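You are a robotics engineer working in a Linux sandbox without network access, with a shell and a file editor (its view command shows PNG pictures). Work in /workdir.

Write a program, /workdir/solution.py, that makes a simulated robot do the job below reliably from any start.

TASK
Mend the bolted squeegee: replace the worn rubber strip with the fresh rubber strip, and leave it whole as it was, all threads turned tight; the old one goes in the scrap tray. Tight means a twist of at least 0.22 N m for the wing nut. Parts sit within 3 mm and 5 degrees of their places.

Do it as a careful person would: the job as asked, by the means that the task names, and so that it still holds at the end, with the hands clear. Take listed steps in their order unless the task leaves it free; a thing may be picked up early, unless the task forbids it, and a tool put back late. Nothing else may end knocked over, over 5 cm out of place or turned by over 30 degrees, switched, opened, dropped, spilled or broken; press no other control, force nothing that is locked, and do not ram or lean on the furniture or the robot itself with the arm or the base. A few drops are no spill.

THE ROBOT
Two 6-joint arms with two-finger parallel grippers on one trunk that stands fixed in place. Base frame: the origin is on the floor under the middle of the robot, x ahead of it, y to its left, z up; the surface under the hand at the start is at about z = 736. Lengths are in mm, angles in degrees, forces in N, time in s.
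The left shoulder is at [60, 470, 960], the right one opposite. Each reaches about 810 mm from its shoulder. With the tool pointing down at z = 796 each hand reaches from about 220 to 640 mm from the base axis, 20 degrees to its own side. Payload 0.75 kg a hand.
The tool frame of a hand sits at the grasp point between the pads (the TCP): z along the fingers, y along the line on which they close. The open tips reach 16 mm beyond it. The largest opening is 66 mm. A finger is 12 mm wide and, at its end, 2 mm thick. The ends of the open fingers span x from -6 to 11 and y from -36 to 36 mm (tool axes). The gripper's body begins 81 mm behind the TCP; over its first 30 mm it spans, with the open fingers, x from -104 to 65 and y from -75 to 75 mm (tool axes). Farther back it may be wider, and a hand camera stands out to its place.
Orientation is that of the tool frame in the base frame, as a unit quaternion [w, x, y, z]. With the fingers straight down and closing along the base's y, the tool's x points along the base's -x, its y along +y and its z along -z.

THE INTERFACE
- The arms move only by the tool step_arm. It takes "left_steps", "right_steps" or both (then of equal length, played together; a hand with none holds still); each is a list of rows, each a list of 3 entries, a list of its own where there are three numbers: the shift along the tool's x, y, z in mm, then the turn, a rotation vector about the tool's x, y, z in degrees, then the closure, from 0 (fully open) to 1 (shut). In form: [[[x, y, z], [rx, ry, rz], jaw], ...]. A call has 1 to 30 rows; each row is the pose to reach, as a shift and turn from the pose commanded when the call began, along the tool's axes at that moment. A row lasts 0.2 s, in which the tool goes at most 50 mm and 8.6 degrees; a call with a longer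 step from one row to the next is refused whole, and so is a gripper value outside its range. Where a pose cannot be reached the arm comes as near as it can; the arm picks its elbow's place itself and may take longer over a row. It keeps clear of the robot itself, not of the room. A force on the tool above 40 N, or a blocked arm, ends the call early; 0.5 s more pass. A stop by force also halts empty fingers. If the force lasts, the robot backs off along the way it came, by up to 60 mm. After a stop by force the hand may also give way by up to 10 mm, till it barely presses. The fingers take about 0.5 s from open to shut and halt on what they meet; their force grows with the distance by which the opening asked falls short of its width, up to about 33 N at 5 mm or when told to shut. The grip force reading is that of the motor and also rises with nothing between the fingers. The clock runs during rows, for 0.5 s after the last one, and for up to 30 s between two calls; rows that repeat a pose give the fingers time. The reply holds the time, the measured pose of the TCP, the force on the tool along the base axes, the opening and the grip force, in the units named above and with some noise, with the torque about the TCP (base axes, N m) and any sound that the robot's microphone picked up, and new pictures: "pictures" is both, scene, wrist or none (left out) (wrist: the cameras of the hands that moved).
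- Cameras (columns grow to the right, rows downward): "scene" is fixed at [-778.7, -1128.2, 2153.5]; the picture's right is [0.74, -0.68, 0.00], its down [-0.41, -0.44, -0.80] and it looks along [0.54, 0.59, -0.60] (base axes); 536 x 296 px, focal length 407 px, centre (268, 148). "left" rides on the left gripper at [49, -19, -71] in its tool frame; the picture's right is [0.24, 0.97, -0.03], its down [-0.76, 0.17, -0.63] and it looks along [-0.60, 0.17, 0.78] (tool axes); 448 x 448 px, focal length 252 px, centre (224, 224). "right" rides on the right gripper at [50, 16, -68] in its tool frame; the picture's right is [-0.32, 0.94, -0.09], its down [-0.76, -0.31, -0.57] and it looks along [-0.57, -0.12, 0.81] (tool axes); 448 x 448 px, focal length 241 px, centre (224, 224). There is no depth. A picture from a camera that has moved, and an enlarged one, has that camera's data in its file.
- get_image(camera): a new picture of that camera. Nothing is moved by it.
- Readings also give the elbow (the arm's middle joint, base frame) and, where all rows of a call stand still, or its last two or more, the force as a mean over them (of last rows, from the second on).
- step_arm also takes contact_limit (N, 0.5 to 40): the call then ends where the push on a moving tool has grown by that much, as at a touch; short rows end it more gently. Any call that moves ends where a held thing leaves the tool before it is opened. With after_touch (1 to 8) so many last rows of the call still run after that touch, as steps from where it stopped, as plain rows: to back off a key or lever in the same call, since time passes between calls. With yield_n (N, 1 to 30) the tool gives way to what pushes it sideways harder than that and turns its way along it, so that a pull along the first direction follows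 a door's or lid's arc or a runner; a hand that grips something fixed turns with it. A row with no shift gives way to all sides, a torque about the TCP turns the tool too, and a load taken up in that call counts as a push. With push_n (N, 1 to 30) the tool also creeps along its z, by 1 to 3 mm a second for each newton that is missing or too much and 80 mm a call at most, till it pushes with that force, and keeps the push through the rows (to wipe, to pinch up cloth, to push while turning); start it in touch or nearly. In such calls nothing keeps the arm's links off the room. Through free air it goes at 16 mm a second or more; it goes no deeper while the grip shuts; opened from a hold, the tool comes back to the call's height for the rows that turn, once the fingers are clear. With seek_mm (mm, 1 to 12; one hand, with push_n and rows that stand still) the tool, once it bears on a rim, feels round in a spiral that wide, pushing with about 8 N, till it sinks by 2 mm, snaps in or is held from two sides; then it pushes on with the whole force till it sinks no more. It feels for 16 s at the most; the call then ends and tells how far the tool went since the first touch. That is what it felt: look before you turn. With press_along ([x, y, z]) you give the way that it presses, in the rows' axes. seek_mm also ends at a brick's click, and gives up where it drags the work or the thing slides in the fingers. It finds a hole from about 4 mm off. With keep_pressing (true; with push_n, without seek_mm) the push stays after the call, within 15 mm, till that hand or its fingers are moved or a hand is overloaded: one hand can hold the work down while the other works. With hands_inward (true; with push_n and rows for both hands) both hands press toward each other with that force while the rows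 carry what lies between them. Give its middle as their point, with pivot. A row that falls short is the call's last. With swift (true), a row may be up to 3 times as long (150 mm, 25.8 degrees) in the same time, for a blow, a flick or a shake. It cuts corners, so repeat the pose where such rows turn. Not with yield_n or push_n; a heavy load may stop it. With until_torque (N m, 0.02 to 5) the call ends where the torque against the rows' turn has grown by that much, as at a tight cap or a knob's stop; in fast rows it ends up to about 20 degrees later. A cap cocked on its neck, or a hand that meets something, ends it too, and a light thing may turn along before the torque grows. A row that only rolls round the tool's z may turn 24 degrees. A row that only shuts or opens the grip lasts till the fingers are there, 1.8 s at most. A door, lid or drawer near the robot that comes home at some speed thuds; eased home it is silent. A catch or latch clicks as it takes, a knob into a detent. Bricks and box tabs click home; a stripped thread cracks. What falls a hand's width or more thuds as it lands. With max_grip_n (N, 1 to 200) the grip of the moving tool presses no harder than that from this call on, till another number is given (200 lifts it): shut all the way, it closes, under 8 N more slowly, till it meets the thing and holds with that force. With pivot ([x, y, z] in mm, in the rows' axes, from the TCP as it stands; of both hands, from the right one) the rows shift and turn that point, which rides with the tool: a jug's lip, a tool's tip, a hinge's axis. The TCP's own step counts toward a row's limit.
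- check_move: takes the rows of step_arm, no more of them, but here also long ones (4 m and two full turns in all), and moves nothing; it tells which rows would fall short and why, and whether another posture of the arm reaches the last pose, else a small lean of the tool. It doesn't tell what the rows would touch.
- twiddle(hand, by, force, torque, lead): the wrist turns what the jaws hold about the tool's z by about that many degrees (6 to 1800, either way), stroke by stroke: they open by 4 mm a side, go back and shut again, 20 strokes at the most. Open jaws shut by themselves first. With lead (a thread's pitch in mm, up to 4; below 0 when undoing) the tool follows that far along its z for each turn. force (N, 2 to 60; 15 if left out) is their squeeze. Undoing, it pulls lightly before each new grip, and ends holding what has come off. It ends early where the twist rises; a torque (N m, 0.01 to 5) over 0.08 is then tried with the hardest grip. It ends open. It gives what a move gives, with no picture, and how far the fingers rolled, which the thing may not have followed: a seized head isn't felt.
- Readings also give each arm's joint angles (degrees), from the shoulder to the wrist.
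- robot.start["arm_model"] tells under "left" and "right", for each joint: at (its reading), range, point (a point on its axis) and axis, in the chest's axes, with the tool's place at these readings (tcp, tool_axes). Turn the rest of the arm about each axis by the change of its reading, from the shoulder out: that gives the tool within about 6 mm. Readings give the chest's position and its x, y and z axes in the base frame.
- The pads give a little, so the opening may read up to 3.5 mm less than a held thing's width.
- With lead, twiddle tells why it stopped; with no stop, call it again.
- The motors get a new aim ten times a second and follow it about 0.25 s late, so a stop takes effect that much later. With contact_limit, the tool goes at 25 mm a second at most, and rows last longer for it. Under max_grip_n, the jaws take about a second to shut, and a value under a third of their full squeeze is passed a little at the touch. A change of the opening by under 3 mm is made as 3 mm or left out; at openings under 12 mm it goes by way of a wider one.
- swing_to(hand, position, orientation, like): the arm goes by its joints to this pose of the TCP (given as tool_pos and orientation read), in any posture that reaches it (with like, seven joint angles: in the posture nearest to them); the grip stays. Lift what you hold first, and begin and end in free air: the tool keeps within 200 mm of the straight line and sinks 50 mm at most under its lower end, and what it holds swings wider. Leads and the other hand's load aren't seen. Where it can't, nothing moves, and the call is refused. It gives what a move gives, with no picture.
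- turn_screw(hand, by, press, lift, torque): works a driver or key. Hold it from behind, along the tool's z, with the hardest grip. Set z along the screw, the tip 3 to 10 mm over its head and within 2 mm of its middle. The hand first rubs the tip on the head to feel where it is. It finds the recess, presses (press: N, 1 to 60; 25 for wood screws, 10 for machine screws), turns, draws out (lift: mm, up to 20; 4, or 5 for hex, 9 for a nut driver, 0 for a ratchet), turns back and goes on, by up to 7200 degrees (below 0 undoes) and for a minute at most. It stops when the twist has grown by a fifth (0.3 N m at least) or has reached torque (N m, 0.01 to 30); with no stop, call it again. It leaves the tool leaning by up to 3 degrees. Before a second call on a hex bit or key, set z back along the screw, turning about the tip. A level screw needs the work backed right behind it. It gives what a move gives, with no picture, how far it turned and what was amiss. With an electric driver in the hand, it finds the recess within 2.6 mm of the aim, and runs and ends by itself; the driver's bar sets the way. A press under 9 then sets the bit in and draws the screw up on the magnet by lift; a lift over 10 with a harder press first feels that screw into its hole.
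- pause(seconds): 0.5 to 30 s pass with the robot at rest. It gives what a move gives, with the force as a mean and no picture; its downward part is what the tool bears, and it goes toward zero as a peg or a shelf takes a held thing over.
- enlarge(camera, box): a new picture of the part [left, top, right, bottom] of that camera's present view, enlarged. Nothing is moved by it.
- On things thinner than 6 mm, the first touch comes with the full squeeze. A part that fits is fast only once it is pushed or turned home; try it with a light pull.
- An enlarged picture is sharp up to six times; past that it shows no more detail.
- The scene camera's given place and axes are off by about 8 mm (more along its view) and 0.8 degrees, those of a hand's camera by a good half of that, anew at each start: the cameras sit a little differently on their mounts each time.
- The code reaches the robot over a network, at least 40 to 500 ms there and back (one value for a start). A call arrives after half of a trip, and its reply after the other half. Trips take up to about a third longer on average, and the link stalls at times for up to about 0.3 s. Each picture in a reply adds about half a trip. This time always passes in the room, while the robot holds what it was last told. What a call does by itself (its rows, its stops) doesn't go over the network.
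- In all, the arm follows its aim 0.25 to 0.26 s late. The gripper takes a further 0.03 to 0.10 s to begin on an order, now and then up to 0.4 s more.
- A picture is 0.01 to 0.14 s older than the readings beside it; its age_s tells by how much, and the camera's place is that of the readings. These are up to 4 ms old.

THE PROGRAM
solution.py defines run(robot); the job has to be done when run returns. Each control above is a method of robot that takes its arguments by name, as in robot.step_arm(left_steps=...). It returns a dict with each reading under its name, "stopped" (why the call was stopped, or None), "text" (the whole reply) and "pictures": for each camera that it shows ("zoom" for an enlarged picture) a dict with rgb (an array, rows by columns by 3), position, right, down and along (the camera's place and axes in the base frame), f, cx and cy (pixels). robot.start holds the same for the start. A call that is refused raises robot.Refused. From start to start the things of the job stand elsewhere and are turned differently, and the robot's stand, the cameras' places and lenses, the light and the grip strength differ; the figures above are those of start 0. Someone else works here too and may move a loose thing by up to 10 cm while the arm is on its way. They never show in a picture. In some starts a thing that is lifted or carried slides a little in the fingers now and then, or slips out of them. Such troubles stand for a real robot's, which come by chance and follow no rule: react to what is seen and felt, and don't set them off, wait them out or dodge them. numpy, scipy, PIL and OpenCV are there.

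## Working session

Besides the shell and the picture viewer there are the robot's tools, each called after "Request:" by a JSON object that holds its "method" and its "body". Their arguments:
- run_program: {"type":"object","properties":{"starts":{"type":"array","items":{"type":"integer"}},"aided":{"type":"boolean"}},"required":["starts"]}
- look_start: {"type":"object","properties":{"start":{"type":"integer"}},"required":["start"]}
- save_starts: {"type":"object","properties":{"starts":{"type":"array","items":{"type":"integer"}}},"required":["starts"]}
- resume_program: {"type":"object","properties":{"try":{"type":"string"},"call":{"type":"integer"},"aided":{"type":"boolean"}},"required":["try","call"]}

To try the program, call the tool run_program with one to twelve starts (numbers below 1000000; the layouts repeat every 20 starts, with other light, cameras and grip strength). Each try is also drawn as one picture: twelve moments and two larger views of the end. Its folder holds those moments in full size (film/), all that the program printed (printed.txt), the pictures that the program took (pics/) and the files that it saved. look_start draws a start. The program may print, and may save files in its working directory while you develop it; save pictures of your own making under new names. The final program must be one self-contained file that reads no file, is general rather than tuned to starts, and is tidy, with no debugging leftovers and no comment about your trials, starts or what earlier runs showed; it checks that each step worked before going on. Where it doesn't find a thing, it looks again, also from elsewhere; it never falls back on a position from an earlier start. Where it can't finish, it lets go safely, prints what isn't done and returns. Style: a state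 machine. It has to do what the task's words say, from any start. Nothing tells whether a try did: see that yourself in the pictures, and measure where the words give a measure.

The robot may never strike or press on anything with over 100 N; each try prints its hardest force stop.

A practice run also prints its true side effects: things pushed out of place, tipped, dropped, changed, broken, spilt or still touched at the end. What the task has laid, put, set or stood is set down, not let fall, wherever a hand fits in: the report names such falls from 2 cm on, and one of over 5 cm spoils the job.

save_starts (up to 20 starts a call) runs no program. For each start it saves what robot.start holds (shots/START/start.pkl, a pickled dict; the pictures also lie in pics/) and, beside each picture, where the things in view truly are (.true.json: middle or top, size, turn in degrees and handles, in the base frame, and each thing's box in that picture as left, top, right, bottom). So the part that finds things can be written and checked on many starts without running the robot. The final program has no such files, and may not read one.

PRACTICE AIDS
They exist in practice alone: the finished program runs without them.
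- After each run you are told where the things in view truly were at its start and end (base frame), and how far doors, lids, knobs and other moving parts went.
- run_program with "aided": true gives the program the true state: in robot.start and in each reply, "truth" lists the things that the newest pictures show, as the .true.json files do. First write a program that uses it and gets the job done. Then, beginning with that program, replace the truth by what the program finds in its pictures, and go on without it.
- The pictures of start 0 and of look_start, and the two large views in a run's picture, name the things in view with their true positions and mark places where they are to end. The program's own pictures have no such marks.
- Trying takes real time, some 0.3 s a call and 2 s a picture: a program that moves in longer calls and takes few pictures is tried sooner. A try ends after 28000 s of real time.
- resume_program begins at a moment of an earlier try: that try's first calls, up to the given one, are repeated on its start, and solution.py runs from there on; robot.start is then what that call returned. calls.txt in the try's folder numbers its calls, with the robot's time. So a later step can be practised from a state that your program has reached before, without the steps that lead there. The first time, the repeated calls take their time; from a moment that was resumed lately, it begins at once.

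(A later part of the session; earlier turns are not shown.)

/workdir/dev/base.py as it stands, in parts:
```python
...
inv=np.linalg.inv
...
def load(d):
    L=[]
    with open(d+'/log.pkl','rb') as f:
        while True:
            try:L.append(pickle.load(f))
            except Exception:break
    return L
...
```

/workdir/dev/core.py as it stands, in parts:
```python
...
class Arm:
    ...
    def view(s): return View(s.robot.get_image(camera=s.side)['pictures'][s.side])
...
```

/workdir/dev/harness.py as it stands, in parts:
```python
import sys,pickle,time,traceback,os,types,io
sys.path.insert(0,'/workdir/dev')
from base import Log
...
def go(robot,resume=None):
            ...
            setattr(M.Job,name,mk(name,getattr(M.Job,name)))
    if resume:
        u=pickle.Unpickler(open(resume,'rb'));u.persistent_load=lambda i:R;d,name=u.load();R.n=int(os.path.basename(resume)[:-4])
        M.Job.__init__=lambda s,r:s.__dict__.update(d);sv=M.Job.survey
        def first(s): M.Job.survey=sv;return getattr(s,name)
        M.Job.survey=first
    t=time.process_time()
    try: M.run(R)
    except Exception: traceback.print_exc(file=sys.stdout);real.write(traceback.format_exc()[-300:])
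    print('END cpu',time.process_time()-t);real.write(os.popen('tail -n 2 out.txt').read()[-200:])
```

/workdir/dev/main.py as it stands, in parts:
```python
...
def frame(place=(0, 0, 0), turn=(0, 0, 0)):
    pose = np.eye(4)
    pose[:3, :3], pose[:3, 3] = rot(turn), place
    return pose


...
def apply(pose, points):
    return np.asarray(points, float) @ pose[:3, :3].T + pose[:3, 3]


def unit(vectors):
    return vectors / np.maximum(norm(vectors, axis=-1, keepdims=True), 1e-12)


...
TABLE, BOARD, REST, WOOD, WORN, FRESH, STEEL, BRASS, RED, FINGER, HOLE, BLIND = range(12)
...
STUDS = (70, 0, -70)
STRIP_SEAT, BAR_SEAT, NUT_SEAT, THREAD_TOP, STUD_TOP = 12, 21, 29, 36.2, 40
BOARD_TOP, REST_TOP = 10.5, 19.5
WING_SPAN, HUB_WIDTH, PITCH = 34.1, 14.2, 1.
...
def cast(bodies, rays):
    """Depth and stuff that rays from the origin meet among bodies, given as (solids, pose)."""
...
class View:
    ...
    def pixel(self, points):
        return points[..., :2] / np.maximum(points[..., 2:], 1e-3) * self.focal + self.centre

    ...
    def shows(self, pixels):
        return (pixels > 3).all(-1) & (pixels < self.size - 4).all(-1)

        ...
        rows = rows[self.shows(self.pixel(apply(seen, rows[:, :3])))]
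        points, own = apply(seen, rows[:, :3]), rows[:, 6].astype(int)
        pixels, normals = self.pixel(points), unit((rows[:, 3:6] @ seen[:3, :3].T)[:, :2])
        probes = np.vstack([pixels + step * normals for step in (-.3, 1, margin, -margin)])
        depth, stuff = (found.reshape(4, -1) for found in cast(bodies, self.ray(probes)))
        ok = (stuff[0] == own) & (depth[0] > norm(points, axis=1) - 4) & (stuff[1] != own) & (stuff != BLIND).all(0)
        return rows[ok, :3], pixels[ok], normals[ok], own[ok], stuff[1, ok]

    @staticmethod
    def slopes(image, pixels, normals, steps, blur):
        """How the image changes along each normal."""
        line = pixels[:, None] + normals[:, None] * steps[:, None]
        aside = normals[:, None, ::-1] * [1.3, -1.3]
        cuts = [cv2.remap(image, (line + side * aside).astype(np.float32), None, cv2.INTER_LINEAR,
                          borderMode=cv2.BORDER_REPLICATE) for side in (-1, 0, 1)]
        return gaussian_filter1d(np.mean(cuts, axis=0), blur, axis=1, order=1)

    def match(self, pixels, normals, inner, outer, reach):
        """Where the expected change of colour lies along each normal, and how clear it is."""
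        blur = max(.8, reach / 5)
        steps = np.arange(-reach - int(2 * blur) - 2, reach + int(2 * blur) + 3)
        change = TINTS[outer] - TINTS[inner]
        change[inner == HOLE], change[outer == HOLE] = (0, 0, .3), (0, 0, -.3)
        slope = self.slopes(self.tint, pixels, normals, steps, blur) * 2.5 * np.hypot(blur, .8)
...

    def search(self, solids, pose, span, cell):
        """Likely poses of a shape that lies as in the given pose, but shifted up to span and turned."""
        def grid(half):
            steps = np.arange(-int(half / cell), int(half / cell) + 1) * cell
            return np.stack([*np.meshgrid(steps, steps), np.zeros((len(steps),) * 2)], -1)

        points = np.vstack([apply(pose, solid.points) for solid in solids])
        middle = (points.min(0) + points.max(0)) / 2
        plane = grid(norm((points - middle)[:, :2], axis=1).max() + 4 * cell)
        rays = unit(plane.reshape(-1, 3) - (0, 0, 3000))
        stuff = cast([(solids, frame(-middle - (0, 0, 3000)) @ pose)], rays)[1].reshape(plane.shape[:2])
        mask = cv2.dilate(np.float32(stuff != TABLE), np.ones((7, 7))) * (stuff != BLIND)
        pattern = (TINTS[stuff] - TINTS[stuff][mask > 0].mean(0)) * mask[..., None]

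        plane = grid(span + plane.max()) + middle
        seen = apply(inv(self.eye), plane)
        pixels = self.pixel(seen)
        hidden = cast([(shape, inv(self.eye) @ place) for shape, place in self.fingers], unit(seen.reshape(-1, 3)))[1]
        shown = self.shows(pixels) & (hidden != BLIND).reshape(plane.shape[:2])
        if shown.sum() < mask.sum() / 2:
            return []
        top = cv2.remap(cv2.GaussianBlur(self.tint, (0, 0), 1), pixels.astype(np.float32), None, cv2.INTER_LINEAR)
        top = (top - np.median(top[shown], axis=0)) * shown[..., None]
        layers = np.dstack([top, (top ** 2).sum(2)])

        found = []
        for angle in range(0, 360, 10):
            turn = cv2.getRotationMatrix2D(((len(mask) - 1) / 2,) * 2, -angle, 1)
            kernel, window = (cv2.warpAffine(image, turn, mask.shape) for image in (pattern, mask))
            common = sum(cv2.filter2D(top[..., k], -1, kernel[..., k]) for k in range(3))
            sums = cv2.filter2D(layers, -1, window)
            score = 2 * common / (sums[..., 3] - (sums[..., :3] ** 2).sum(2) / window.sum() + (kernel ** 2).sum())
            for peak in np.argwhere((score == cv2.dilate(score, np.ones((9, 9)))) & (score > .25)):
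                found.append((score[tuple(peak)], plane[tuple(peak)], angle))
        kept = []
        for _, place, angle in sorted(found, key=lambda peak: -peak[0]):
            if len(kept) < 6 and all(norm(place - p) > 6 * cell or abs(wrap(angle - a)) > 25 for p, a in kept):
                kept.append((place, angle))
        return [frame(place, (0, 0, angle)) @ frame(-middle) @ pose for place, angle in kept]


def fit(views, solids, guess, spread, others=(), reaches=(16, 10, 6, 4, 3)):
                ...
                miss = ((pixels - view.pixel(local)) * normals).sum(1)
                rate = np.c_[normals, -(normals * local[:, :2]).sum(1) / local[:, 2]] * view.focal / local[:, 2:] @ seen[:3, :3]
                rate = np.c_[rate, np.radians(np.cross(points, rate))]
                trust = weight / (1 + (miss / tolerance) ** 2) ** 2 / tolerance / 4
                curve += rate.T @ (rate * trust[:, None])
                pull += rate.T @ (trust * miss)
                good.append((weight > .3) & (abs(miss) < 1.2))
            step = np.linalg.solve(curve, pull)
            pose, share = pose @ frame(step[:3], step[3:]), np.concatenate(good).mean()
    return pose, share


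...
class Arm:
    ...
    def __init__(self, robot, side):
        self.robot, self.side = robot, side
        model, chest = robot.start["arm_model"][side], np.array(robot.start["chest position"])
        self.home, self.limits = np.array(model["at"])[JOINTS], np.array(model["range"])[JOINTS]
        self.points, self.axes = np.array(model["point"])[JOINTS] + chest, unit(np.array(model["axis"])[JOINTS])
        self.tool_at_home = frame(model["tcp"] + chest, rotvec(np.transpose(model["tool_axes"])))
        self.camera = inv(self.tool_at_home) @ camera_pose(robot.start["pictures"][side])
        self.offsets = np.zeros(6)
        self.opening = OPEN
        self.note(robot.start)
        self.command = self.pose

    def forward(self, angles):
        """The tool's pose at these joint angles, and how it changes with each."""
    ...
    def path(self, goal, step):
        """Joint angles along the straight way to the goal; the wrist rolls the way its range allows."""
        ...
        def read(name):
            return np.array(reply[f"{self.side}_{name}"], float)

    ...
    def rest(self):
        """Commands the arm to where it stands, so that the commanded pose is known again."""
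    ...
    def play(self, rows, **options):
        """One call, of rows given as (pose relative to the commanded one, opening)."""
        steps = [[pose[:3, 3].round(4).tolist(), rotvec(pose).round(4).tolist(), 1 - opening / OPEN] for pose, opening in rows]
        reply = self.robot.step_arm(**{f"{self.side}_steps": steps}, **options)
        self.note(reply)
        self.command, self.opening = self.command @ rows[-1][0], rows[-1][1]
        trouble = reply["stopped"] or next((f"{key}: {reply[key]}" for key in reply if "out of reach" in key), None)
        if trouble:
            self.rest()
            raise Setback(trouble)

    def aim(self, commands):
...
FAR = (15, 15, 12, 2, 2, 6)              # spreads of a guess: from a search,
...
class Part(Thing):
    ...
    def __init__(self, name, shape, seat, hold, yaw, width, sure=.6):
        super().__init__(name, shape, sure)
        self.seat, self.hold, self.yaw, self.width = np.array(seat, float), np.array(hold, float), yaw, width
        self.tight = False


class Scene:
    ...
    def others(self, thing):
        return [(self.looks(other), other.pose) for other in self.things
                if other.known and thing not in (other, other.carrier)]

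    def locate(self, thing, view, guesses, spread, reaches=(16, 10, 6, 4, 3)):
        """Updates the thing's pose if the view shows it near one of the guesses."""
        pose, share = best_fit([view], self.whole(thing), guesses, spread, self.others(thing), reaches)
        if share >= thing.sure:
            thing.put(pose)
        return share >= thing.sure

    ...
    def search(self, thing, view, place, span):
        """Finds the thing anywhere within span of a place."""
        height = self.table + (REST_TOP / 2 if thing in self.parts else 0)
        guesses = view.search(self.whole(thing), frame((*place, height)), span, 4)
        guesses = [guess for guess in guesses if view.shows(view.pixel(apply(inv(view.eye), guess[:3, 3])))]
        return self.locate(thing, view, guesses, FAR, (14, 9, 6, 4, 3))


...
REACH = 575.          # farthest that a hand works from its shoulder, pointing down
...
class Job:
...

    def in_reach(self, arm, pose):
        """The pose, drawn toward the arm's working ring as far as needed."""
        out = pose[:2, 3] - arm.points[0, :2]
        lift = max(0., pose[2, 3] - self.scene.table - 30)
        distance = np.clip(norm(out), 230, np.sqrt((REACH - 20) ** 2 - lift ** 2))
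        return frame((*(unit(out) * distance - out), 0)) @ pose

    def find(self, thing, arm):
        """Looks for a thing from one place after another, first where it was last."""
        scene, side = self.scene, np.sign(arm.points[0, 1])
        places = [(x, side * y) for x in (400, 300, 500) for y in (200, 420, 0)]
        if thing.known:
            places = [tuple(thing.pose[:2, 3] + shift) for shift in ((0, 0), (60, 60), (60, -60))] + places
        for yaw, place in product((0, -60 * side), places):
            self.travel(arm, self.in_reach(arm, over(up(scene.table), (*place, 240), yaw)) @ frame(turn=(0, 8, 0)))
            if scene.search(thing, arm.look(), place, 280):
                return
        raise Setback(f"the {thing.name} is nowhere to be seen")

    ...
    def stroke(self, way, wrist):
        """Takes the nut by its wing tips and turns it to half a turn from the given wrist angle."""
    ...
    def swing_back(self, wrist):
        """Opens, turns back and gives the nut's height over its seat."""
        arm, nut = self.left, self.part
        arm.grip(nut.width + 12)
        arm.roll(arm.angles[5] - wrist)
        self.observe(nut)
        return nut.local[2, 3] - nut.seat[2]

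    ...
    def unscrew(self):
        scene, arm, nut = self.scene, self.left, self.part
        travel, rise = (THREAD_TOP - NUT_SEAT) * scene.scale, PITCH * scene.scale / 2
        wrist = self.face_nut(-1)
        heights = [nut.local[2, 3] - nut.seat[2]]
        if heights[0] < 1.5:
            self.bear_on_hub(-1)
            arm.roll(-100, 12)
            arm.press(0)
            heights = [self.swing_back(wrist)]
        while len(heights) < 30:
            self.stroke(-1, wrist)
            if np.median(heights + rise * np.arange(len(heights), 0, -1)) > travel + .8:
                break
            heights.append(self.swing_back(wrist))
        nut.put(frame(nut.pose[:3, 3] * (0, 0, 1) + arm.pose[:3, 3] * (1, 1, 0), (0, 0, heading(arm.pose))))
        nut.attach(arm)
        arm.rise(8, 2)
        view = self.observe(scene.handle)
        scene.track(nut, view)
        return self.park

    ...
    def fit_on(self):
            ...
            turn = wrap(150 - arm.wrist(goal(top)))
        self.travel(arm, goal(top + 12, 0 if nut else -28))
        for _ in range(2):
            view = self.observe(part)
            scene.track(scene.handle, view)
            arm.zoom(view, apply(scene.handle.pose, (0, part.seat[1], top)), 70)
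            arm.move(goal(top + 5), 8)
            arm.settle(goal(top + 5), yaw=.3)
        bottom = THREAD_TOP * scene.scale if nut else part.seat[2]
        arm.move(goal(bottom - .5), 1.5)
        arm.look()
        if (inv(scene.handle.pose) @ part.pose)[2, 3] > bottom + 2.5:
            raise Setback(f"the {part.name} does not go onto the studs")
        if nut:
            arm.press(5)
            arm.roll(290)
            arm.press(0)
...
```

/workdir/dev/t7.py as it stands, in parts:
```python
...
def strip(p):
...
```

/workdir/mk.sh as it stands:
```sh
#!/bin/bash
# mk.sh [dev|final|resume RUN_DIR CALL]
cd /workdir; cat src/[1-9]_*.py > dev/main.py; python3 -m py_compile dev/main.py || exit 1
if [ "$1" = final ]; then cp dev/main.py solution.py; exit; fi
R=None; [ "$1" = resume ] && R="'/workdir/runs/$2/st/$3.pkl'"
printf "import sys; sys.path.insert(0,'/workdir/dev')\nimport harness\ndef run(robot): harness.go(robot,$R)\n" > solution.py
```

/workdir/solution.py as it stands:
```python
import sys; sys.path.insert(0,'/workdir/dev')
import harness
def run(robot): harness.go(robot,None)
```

```bash
cd /workdir && cat > dev/sub.py <<'EOF'
import glob
def sub(a,b,n=1):
    hits=[f for f in sorted(glob.glob('/workdir/src/*.py')) if a in open(f).read()]
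    assert len(hits)==1,(hits,a)
    s=open(hits[0]).read();assert n==0 or s.count(a)==n,(s.count(a),a);open(hits[0],'w').write(s.replace(a,b))
def method(name,text,indent=4):
    import re
    pat=re.compile(r'^'+' '*indent+r'def '+name+r'\(.*?(?=^ {0,%d}[^\s]|\Z)'%indent,re.S|re.M)
    hits=[f for f in sorted(glob.glob('/workdir/src/*.py')) if pat.search(open(f).read())]
    assert len(hits)==1,(hits,name)
    s=open(hits[0]).read();assert len(pat.findall(s))==1,name
    old=pat.search(s).group(0);tail=old[len(old.rstrip('\n')):]
    open(hits[0],'w').write(pat.sub(lambda m:(text.strip('\n')+tail) if text.strip() else '',s))
EOF
cat > /tmp/p.py <<'EOF'
import sys; sys.path.insert(0,'/workdir/dev')
from sub import *
sub('''        self.command = self.pose

''','''        self.rest()

''')
method('in_reach','''
    @staticmethod
    def in_reach(arm, pose):
        """The pose, shifted level as far as the arm needs to reach it."""
        out = apply(pose, arm.wrist_place) - arm.points[1]
        distance = np.clip(norm(out[:2]), 230, np.sqrt(REACH ** 2 - out[2] ** 2))
        return frame((*(unit(out[:2]) * distance - out[:2]), 0)) @ pose
''')
sub('''        self.offsets = np.zeros(6)
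''','''        self.wrist_place = apply(inv(self.tool_at_home), self.points[4])
        self.offsets = np.zeros(6)
''')
sub("for x in (400, 300, 500) for y in (200, 420, 0)]","for x in (400, 280, 520) for y in (180, 440, -20)]")
sub("(*place, 240), yaw)) @ frame(turn=(0, 8, 0)))","(*place, 240), yaw, 20)))")
sub("def search(self, solids, pose, span, cell):","def search(self, solids, pose, others, span, cell):")
sub('''        hidden = cast([(shape, inv(self.eye) @ place) for shape, place in self.fingers], unit(seen.reshape(-1, 3)))[1]
        shown = self.shows(pixels) & (hidden != BLIND).reshape(plane.shape[:2])
''','''        known = cast([(shape, inv(self.eye) @ place) for shape, place in self.fingers + others], unit(seen.reshape(-1, 3)))[1]
        shown = self.shows(pixels) & (known <= REST).reshape(plane.shape[:2])
        allowed = self.shows(pixels) & (norm(plane - middle, axis=2) < span)
''')
sub("& (score > .25)):","& (score > .25) & allowed):")
sub('''frame((*place, height)), span, 4)
        guesses = [guess for guess in guesses if view.shows(view.pixel(apply(inv(view.eye), guess[:3, 3])))]
        return self.locate(thing, view, guesses, FAR, (14, 9, 6, 4, 3))''','''frame((*place, height)), self.others(thing), span, 4)
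        return self.locate(thing, view, guesses, FAR, (14, 9, 6, 4, 3), .12)''')
sub("def locate(self, thing, view, guesses, spread, reaches=(16, 10, 6, 4, 3)):","def locate(self, thing, view, guesses, spread, reaches=(16, 10, 6, 4, 3), doubt=0.):")
sub("share >= thing.sure","share >= thing.sure + doubt",2)
sub("np.concatenate(good).mean()","np.concatenate(good + [np.zeros(6)]).mean()")
sub('''        while len(heights) < 30:
            self.stroke(-1, wrist)
            if np.median(heights + rise * np.arange(len(heights), 0, -1)) > travel + .8:
                break
            heights.append(self.swing_back(wrist))
''','''        while len(heights) < 30:
            self.stroke(-1, wrist)
            lags = rise * np.arange(len(heights)) - heights
            if len(heights) > 2 and heights[-1] > 4 and lags[-2:].mean() - np.median(lags[-8:-2]) > rise:
                break
            heights.append(self.swing_back(wrist))
        nut.thread = np.mean(heights[-2:])
''')
sub("travel, rise = (THREAD_TOP - NUT_SEAT) * scene.scale, PITCH * scene.scale / 2","rise = PITCH * scene.scale / 2")
sub("bottom = THREAD_TOP * scene.scale if nut else part.seat[2]","bottom = part.seat[2] + part.thread")
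sub("        self.tight = False\n","        self.tight, self.thread = False, 0.\n")
sub("NUT_SEAT, THREAD_TOP, STUD_TOP = 12, 21, 29, 36.2, 40","NUT_SEAT, STUD_TOP = 12, 21, 29, 40")
EOF
python3 /tmp/p.py && ./mk.sh dev && python3 - <<'EOF'
import pickle
d=pickle.load(open('/workdir/shots/0/start.pkl','rb'));print(d['arm_model']['left']['point'],d['arm_model']['left']['tcp'])
EOF
sed -i 's/traceback.format_exc()\[-300:\]/""/; s/tail -n 2 out.txt/tail -n 2 out.txt | head -n 1/' dev/harness.py
```

```text
[[60.0, 470.0, -48.1], [60.0, 470.0, 0.0], [60.0, 470.0, 0.0], [100.9, 453.6, 302.7], [286.5, 379.5, 310.9], [379.3, 342.4, 315.0], [378.1, 343.0, 210.2]] [377.1, 343.6, 115.3]
```

Request:
{"method": "run_program", "body": {"starts": [0,14], "aided": true}}

```text
start 0: the program ran to its end; ended at 675 s after 450 calls; force stops 0; side effects: sq worn is still touched; picture: runs/016_start0/film.png
truly, at the start (base frame, mm): bolted squeegee middle [403.0, 166.0, 756.0], turned -98.0 degrees; fresh rubber strip middle [338.0, 451.0, 758.0], turned -96.0 degrees; clamp bar middle [373.0, 170.0, 761.0], turned -97.0 degrees; wing nut middle [382.0, 241.0, 776.0], turned -98.0 degrees; wing nut middle [373.0, 170.0, 777.0], turned -23.0 degrees; wing nut middle [364.0, 100.0, 777.0], turned -13.0 degrees; worn rubber strip middle [361.0, 172.0, 753.0], turned -97.0 degrees; scrap top [362.0, -98.0, 740.0], turned -108.0 degrees; scrap tray middle [362.0, -98.0, 750.0], turned -108.0 degrees; squeegee parts board middle [445.0, 440.0, 746.0], turned -96.0 degrees; leaflet middle [701.0, 69.0, 869.0], turned -96.0 degrees
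truly, at the end (base frame, mm): bolted squeegee middle [367.0, -36.0, 900.0], turned 4.0 degrees; fresh rubber strip middle [338.0, 451.0, 758.0], turned -96.0 degrees; clamp bar middle [415.0, 444.0, 759.0], turned 84.0 degrees; worn rubber strip middle [365.0, -7.0, 929.0], turned 4.0 degrees; scrap top [362.0, -98.0, 740.0], turned -108.0 degrees; scrap tray middle [362.0, -98.0, 750.0], turned -108.0 degrees; leaflet middle [701.0, 69.0, 869.0], turned -96.0 degrees
SB 450 hand_over: the worn strip is not where it was
main.Setback: the worn strip is not where it was

start 14: the program ran to its end; ended at 244 s after 161 calls; force stops 0; side effects: sq nut0 is still touched; picture: runs/016_start14/film.png
truly, at the start (base frame, mm): bolted squeegee middle [352.0, 179.0, 751.0], turned -82.0 degrees; fresh rubber strip middle [237.0, 462.0, 753.0], turned -84.0 degrees; clamp bar middle [324.0, 175.0, 755.0], turned -82.0 degrees; wing nut middle [315.0, 240.0, 771.0], turned -87.0 degrees; wing nut middle [324.0, 175.0, 769.0], turned 62.0 degrees; wing nut middle [334.0, 110.0, 769.0], turned -82.0 degrees; worn rubber strip middle [313.0, 174.0, 747.0], turned -82.0 degrees; scrap top [352.0, -89.0, 736.0], turned -89.0 degrees; scrap tray middle [352.0, -89.0, 746.0], turned -89.0 degrees; squeegee parts board middle [335.0, 472.0, 741.0], turned -84.0 degrees; leaflet middle [643.0, 261.0, 865.0], turned -84.0 degrees
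truly, at the end (base frame, mm): bolted squeegee middle [352.0, 179.0, 751.0], turned -81.0 degrees; fresh rubber strip middle [237.0, 462.0, 753.0], turned -84.0 degrees; clamp bar middle [324.0, 174.0, 755.0], turned -81.0 degrees; wing nut middle [349.0, 398.0, 833.0], turned 95.0 degrees; worn rubber strip middle [313.0, 173.0, 747.0], turned -81.0 degrees; scrap top [352.0, -89.0, 736.0], turned -89.0 degrees; squeegee parts board middle [335.0, 472.0, 741.0], turned -84.0 degrees; leaflet middle [643.0, 261.0, 865.0], turned -84.0 degrees; scrap tray middle [352.0, -89.0, 746.0], turned -89.0 degrees
SB 161 park: the parts board is not where it was
main.Setback: the parts board is not where it was
```

```bash
cd /workdir && ls && wc -l src/* dev/*.py && cat mk.sh && cat src/1_shapes.py
```

```text
dev
mk.sh
mont.py
pics
runs
shots
solution.py
src
start0
summ.py
   205 src/1_shapes.py
   168 src/2_vision.py
   186 src/3_arm.py
   141 src/4_scene.py
   366 src/5_job.py
    44 dev/ba.py
    73 dev/base.py
   126 dev/core.py
     6 dev/crop.py
    65 dev/harness.py
  1066 dev/main.py
    13 dev/ov.py
    24 dev/show.py
    13 dev/sub.py
    16 dev/t1.py
     6 dev/t10.py
    14 dev/t11.py
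     8 dev/t12.py
    21 dev/t13.py
    16 dev/t2.py
    32 dev/t3.py
    37 dev/t4.py
     4 dev/t5.py
    11 dev/t6.py
    35 dev/t7.py
     8 dev/t8.py
    18 dev/t9.py
   143 dev/vis.py
  2865 total
#!/bin/bash
# mk.sh [dev|final|resume RUN_DIR CALL]
cd /workdir; cat src/[1-9]_*.py > dev/main.py; python3 -m py_compile dev/main.py || exit 1
if [ "$1" = final ]; then cp dev/main.py solution.py; exit; fi
R=None; [ "$1" = resume ] && R="'/workdir/runs/$2/st/$3.pkl'"
printf "import sys; sys.path.insert(0,'/workdir/dev')\nimport harness\ndef run(robot): harness.go(robot,$R)\n" > solution.py
"""Mend the bolted squeegee: swap the worn rubber strip for the fresh one.

The left hand undoes the wing nuts, lays them and the clamp bar on the parts
board, and passes the worn strip to the right hand, which lays it in the scrap
tray. The left hand then fits the fresh strip, the bar and the nuts.

Things are found by fitting their outlines to the hand cameras' pictures.
Lengths are in mm, angles in degrees; poses are 4 x 4 matrices.
"""
from itertools import product

import cv2
import numpy as np
from numpy.linalg import inv, norm
from scipy.ndimage import gaussian_filter1d
from scipy.optimize import least_squares
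from scipy.spatial import ConvexHull
from scipy.spatial.transform import Rotation


class Setback(Exception):
    """A step did not work out as its check demands."""


# ---------------------------------------------------------------- geometry

def rot(vector):
    return Rotation.from_rotvec(vector, degrees=True).as_matrix()


def rotvec(pose):
    return Rotation.from_matrix(pose[:3, :3]).as_rotvec(degrees=True)


def frame(place=(0, 0, 0), turn=(0, 0, 0)):
    pose = np.eye(4)
    pose[:3, :3], pose[:3, 3] = rot(turn), place
    return pose


def up(height):
    return frame((0, 0, height))


def spin(angle):
    return frame(turn=(0, 0, angle))


def apply(pose, points):
    return np.asarray(points, float) @ pose[:3, :3].T + pose[:3, 3]


def unit(vectors):
    return vectors / np.maximum(norm(vectors, axis=-1, keepdims=True), 1e-12)


def wrap(angle, period=360):
    return (angle + period / 2) % period - period / 2


def heading(pose):
    return np.degrees(np.arctan2(pose[1, 0], pose[0, 0]))


def tilt(pose):
    return np.degrees(np.arccos(np.clip(pose[2, 2], -1, 1)))


def level(pose):
    return frame(pose[:3, 3], (0, 0, heading(pose)))


def error(pose, goal):
    """Shift and turn from pose to goal, along the base axes."""
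    return np.r_[goal[:3, 3] - pose[:3, 3], rotvec(goal @ inv(pose))]


def over(pose, place, yaw=0, pitch=0):
    """Pose of a tool that points down at a place in the given frame."""
    return pose @ frame(place, (0, 0, yaw)) @ frame(turn=(0, 180 + pitch, 0))


# ------------------------------------------------------------------ shapes

TABLE, BOARD, REST, WOOD, WORN, FRESH, STEEL, BRASS, RED, FINGER, HOLE, BLIND = range(12)
COLOURS = [(215, 195, 160), (140, 120, 95), (200, 160, 110), (160, 108, 62), (235, 140, 45), (60, 160, 100),
           (195, 195, 198), (185, 140, 45), (170, 40, 35), (35, 35, 35), (30, 30, 30), (0, 0, 0)]


class Solid:
    """A convex body of one stuff. The outline of a traced one is sought in pictures."""

    def __init__(self, points, stuff, traced=True):
        self.points, self.stuff, self.traced = np.asarray(points, float), stuff, traced
        self.middle = self.points.mean(0)
        self.radius = norm(self.points - self.middle, axis=1).max()
        hull = ConvexHull(self.points)
        planes = hull.equations
        self.planes = planes[np.unique(planes.round(4) + 0., axis=0, return_index=True)[1]]
        bent = (planes[:, None, :3] * planes[hull.neighbors, :3]).sum(2) < .99999
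        face, corner = np.nonzero(bent & (hull.neighbors > np.arange(len(planes))[:, None]))
        self.ends = self.points[hull.simplices[face[:, None], (corner[:, None] + [1, 2]) % 3]]
        self.sides = planes[np.c_[face, hull.neighbors[face, corner]]]

    def outline(self, eye, spacing):
        """Points along the outline as seen from the eye, and its outward normals there."""
        facing = self.sides @ np.r_[eye, 1] > 0
        ends = self.ends[facing[:, 0] != facing[:, 1]]
        if not len(ends):
            return np.zeros((0, 3)), np.zeros((0, 3))
        span = norm(unit(ends[:, 0] - eye) - unit(ends[:, 1] - eye), axis=1) / spacing
        total = np.r_[0, np.cumsum(span)]
        at = np.linspace(0, total[-1], max(int(total[-1]), 14), endpoint=False) + .01
        edge = np.clip(np.searchsorted(total, at) - 1, 0, len(span) - 1)
        along = ends[edge, 1] - ends[edge, 0]
        points = ends[edge, 0] + along * ((at - total[edge]) / span[edge])[:, None]
        normals = unit(np.cross(points - eye, along))
        return points, normals * np.sign(((points - self.middle) * normals).sum(1))[:, None]

    def hit(self, eye, rays):
        """Distance along each ray to the solid; infinite where it misses."""
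        to = self.middle - eye
        close = to @ to - (rays @ to) ** 2 < self.radius ** 2
        depth = np.full(len(rays), np.inf)
        if close.any():
            rate = rays[close] @ self.planes[:, :3].T + 1e-12
            at = -(self.planes @ np.r_[eye, 1]) / rate
            enter, leave = np.where(rate < 0, at, -np.inf).max(1), np.where(rate > 0, at, np.inf).min(1)
            depth[close] = np.where((enter < leave) & (enter > 0), enter, np.inf)
        return depth


def block(xs, ys, zs, stuff, rounding=0., traced=True):
    ball = unit(np.array([p for p in product(range(3), repeat=3) if max(p) == 2], float)) if rounding else np.ones((1, 3))
    corners = zip(product(xs, ys, zs), product((-1, 1), repeat=3))
    return Solid(np.vstack([corner + rounding * (ball - 1) * signs for corner, signs in corners]), stuff, traced)


def lathe(y, rings, stuff, traced=True):
    angles = np.linspace(0, 2 * np.pi, 24, endpoint=False)
    return Solid([(r * np.cos(a), y + r * np.sin(a), z) for r, z in rings for a in angles], stuff, traced)


def disc(y, z, radius, stuff):
    return lathe(y, [(radius, z - .03), (radius, z + .03)], stuff)


def moved(solids, pose=np.eye(4), scale=1.):
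    return [Solid(apply(pose, solid.points * scale), solid.stuff, solid.traced) for solid in solids]


# Sizes before scaling. Each part's origin is the middle of its (middle) hole on its underside;
# the squeegee's is on the table under the middle stud, with x toward its grip.
STUDS = (70, 0, -70)
STRIP_SEAT, BAR_SEAT, NUT_SEAT, STUD_TOP = 12, 21, 29, 40
BOARD_TOP, REST_TOP = 10.5, 19.5
WING_SPAN, HUB_WIDTH, PITCH = 34.1, 14.2, 1.


def handle_shape():
    return [block((-16, 76), (-100, 100), (0, 12), WOOD, 2), block((44.5, 76), (-100, 100), (4, 30), WOOD, 5.5)] + \
        [lathe(y, [(3, 12), (3, STUD_TOP - 1), (2, STUD_TOP)], BLIND, False) for y in STUDS]


def strip_shape(stuff, droop=0.):
    solids = [block((-36, 12), (-34, 34), (0, 9), stuff), disc(0, 9, 3.7, HOLE)]
    for side in (-1, 1):
        hinge = frame((0, 33 * side, 4.5))
        end = [block((-36, 12), (32 * side, 100 * side), (0, 9), stuff), disc(70 * side, 9, 3.7, HOLE)]
        solids += moved(end, hinge @ frame(turn=(-droop * side, 0, 0)) @ inv(hinge))
    return solids


def bar_shape():
    """The bar's sides mirror the room, so only its top is traced."""
    return [block((-12, 12), (-100, 100), (7.95, 8), STEEL)] + [disc(y, 8, 3.7, HOLE) for y in STUDS]


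def nut_shape():
    wing = ((5.2, 11.6), (11.4, 20.5), (WING_SPAN / 2, 19.5), (16.5, 10.9), (7, 1.2))
    return [lathe(0, [(HUB_WIDTH / 2, 0), (HUB_WIDTH / 2, 12)], BRASS), disc(0, 12, 3.36, HOLE), disc(0, 0, 3.36, HOLE)] + \
        [Solid([(x, side * y, z) for y, z in wing for x in (-1.95, 1.95)], BRASS) for side in (-1, 1)]


def nut_room():
    """The room that a nut may take up, whichever way its wings stand."""
    return [lathe(0, [(8, -1), (18, 10), (18, 23)], BLIND, False)]


def board_shape():
    rests = [block(xs, (y - 4.3, y + 4.3), (BOARD_TOP, REST_TOP), REST) for xs in ((-50, -11), (88, 141)) for y in (-35.5, 35.5)]
    return [block((-155, 155), (-120, 120), (0, BOARD_TOP), BOARD)] + rests


def tray_shape(width=96.):
    return [block((-width / 2, width / 2), (-120.5, 120.5), (0, 29), RED, 2.5)]


def finger_shape(gap, stuff=BLIND):
    blade = ((16, (-.35, 9.6), (-.5, 1.1)), (-30, (-16.85, 18.5), (4.1, 21.8)))
    root = ((-28, (-18, 23), (2, 26)), (-65, (-32, 27), (3, 40)))
    return [Solid([(x, side * (gap / 2 + y), z) for z, xs, ys in cuts for x in xs for y in ys], kind, kind != BLIND)
            for side in (-1, 1) for cuts, kind in ((blade, stuff), (root, BLIND))]
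```

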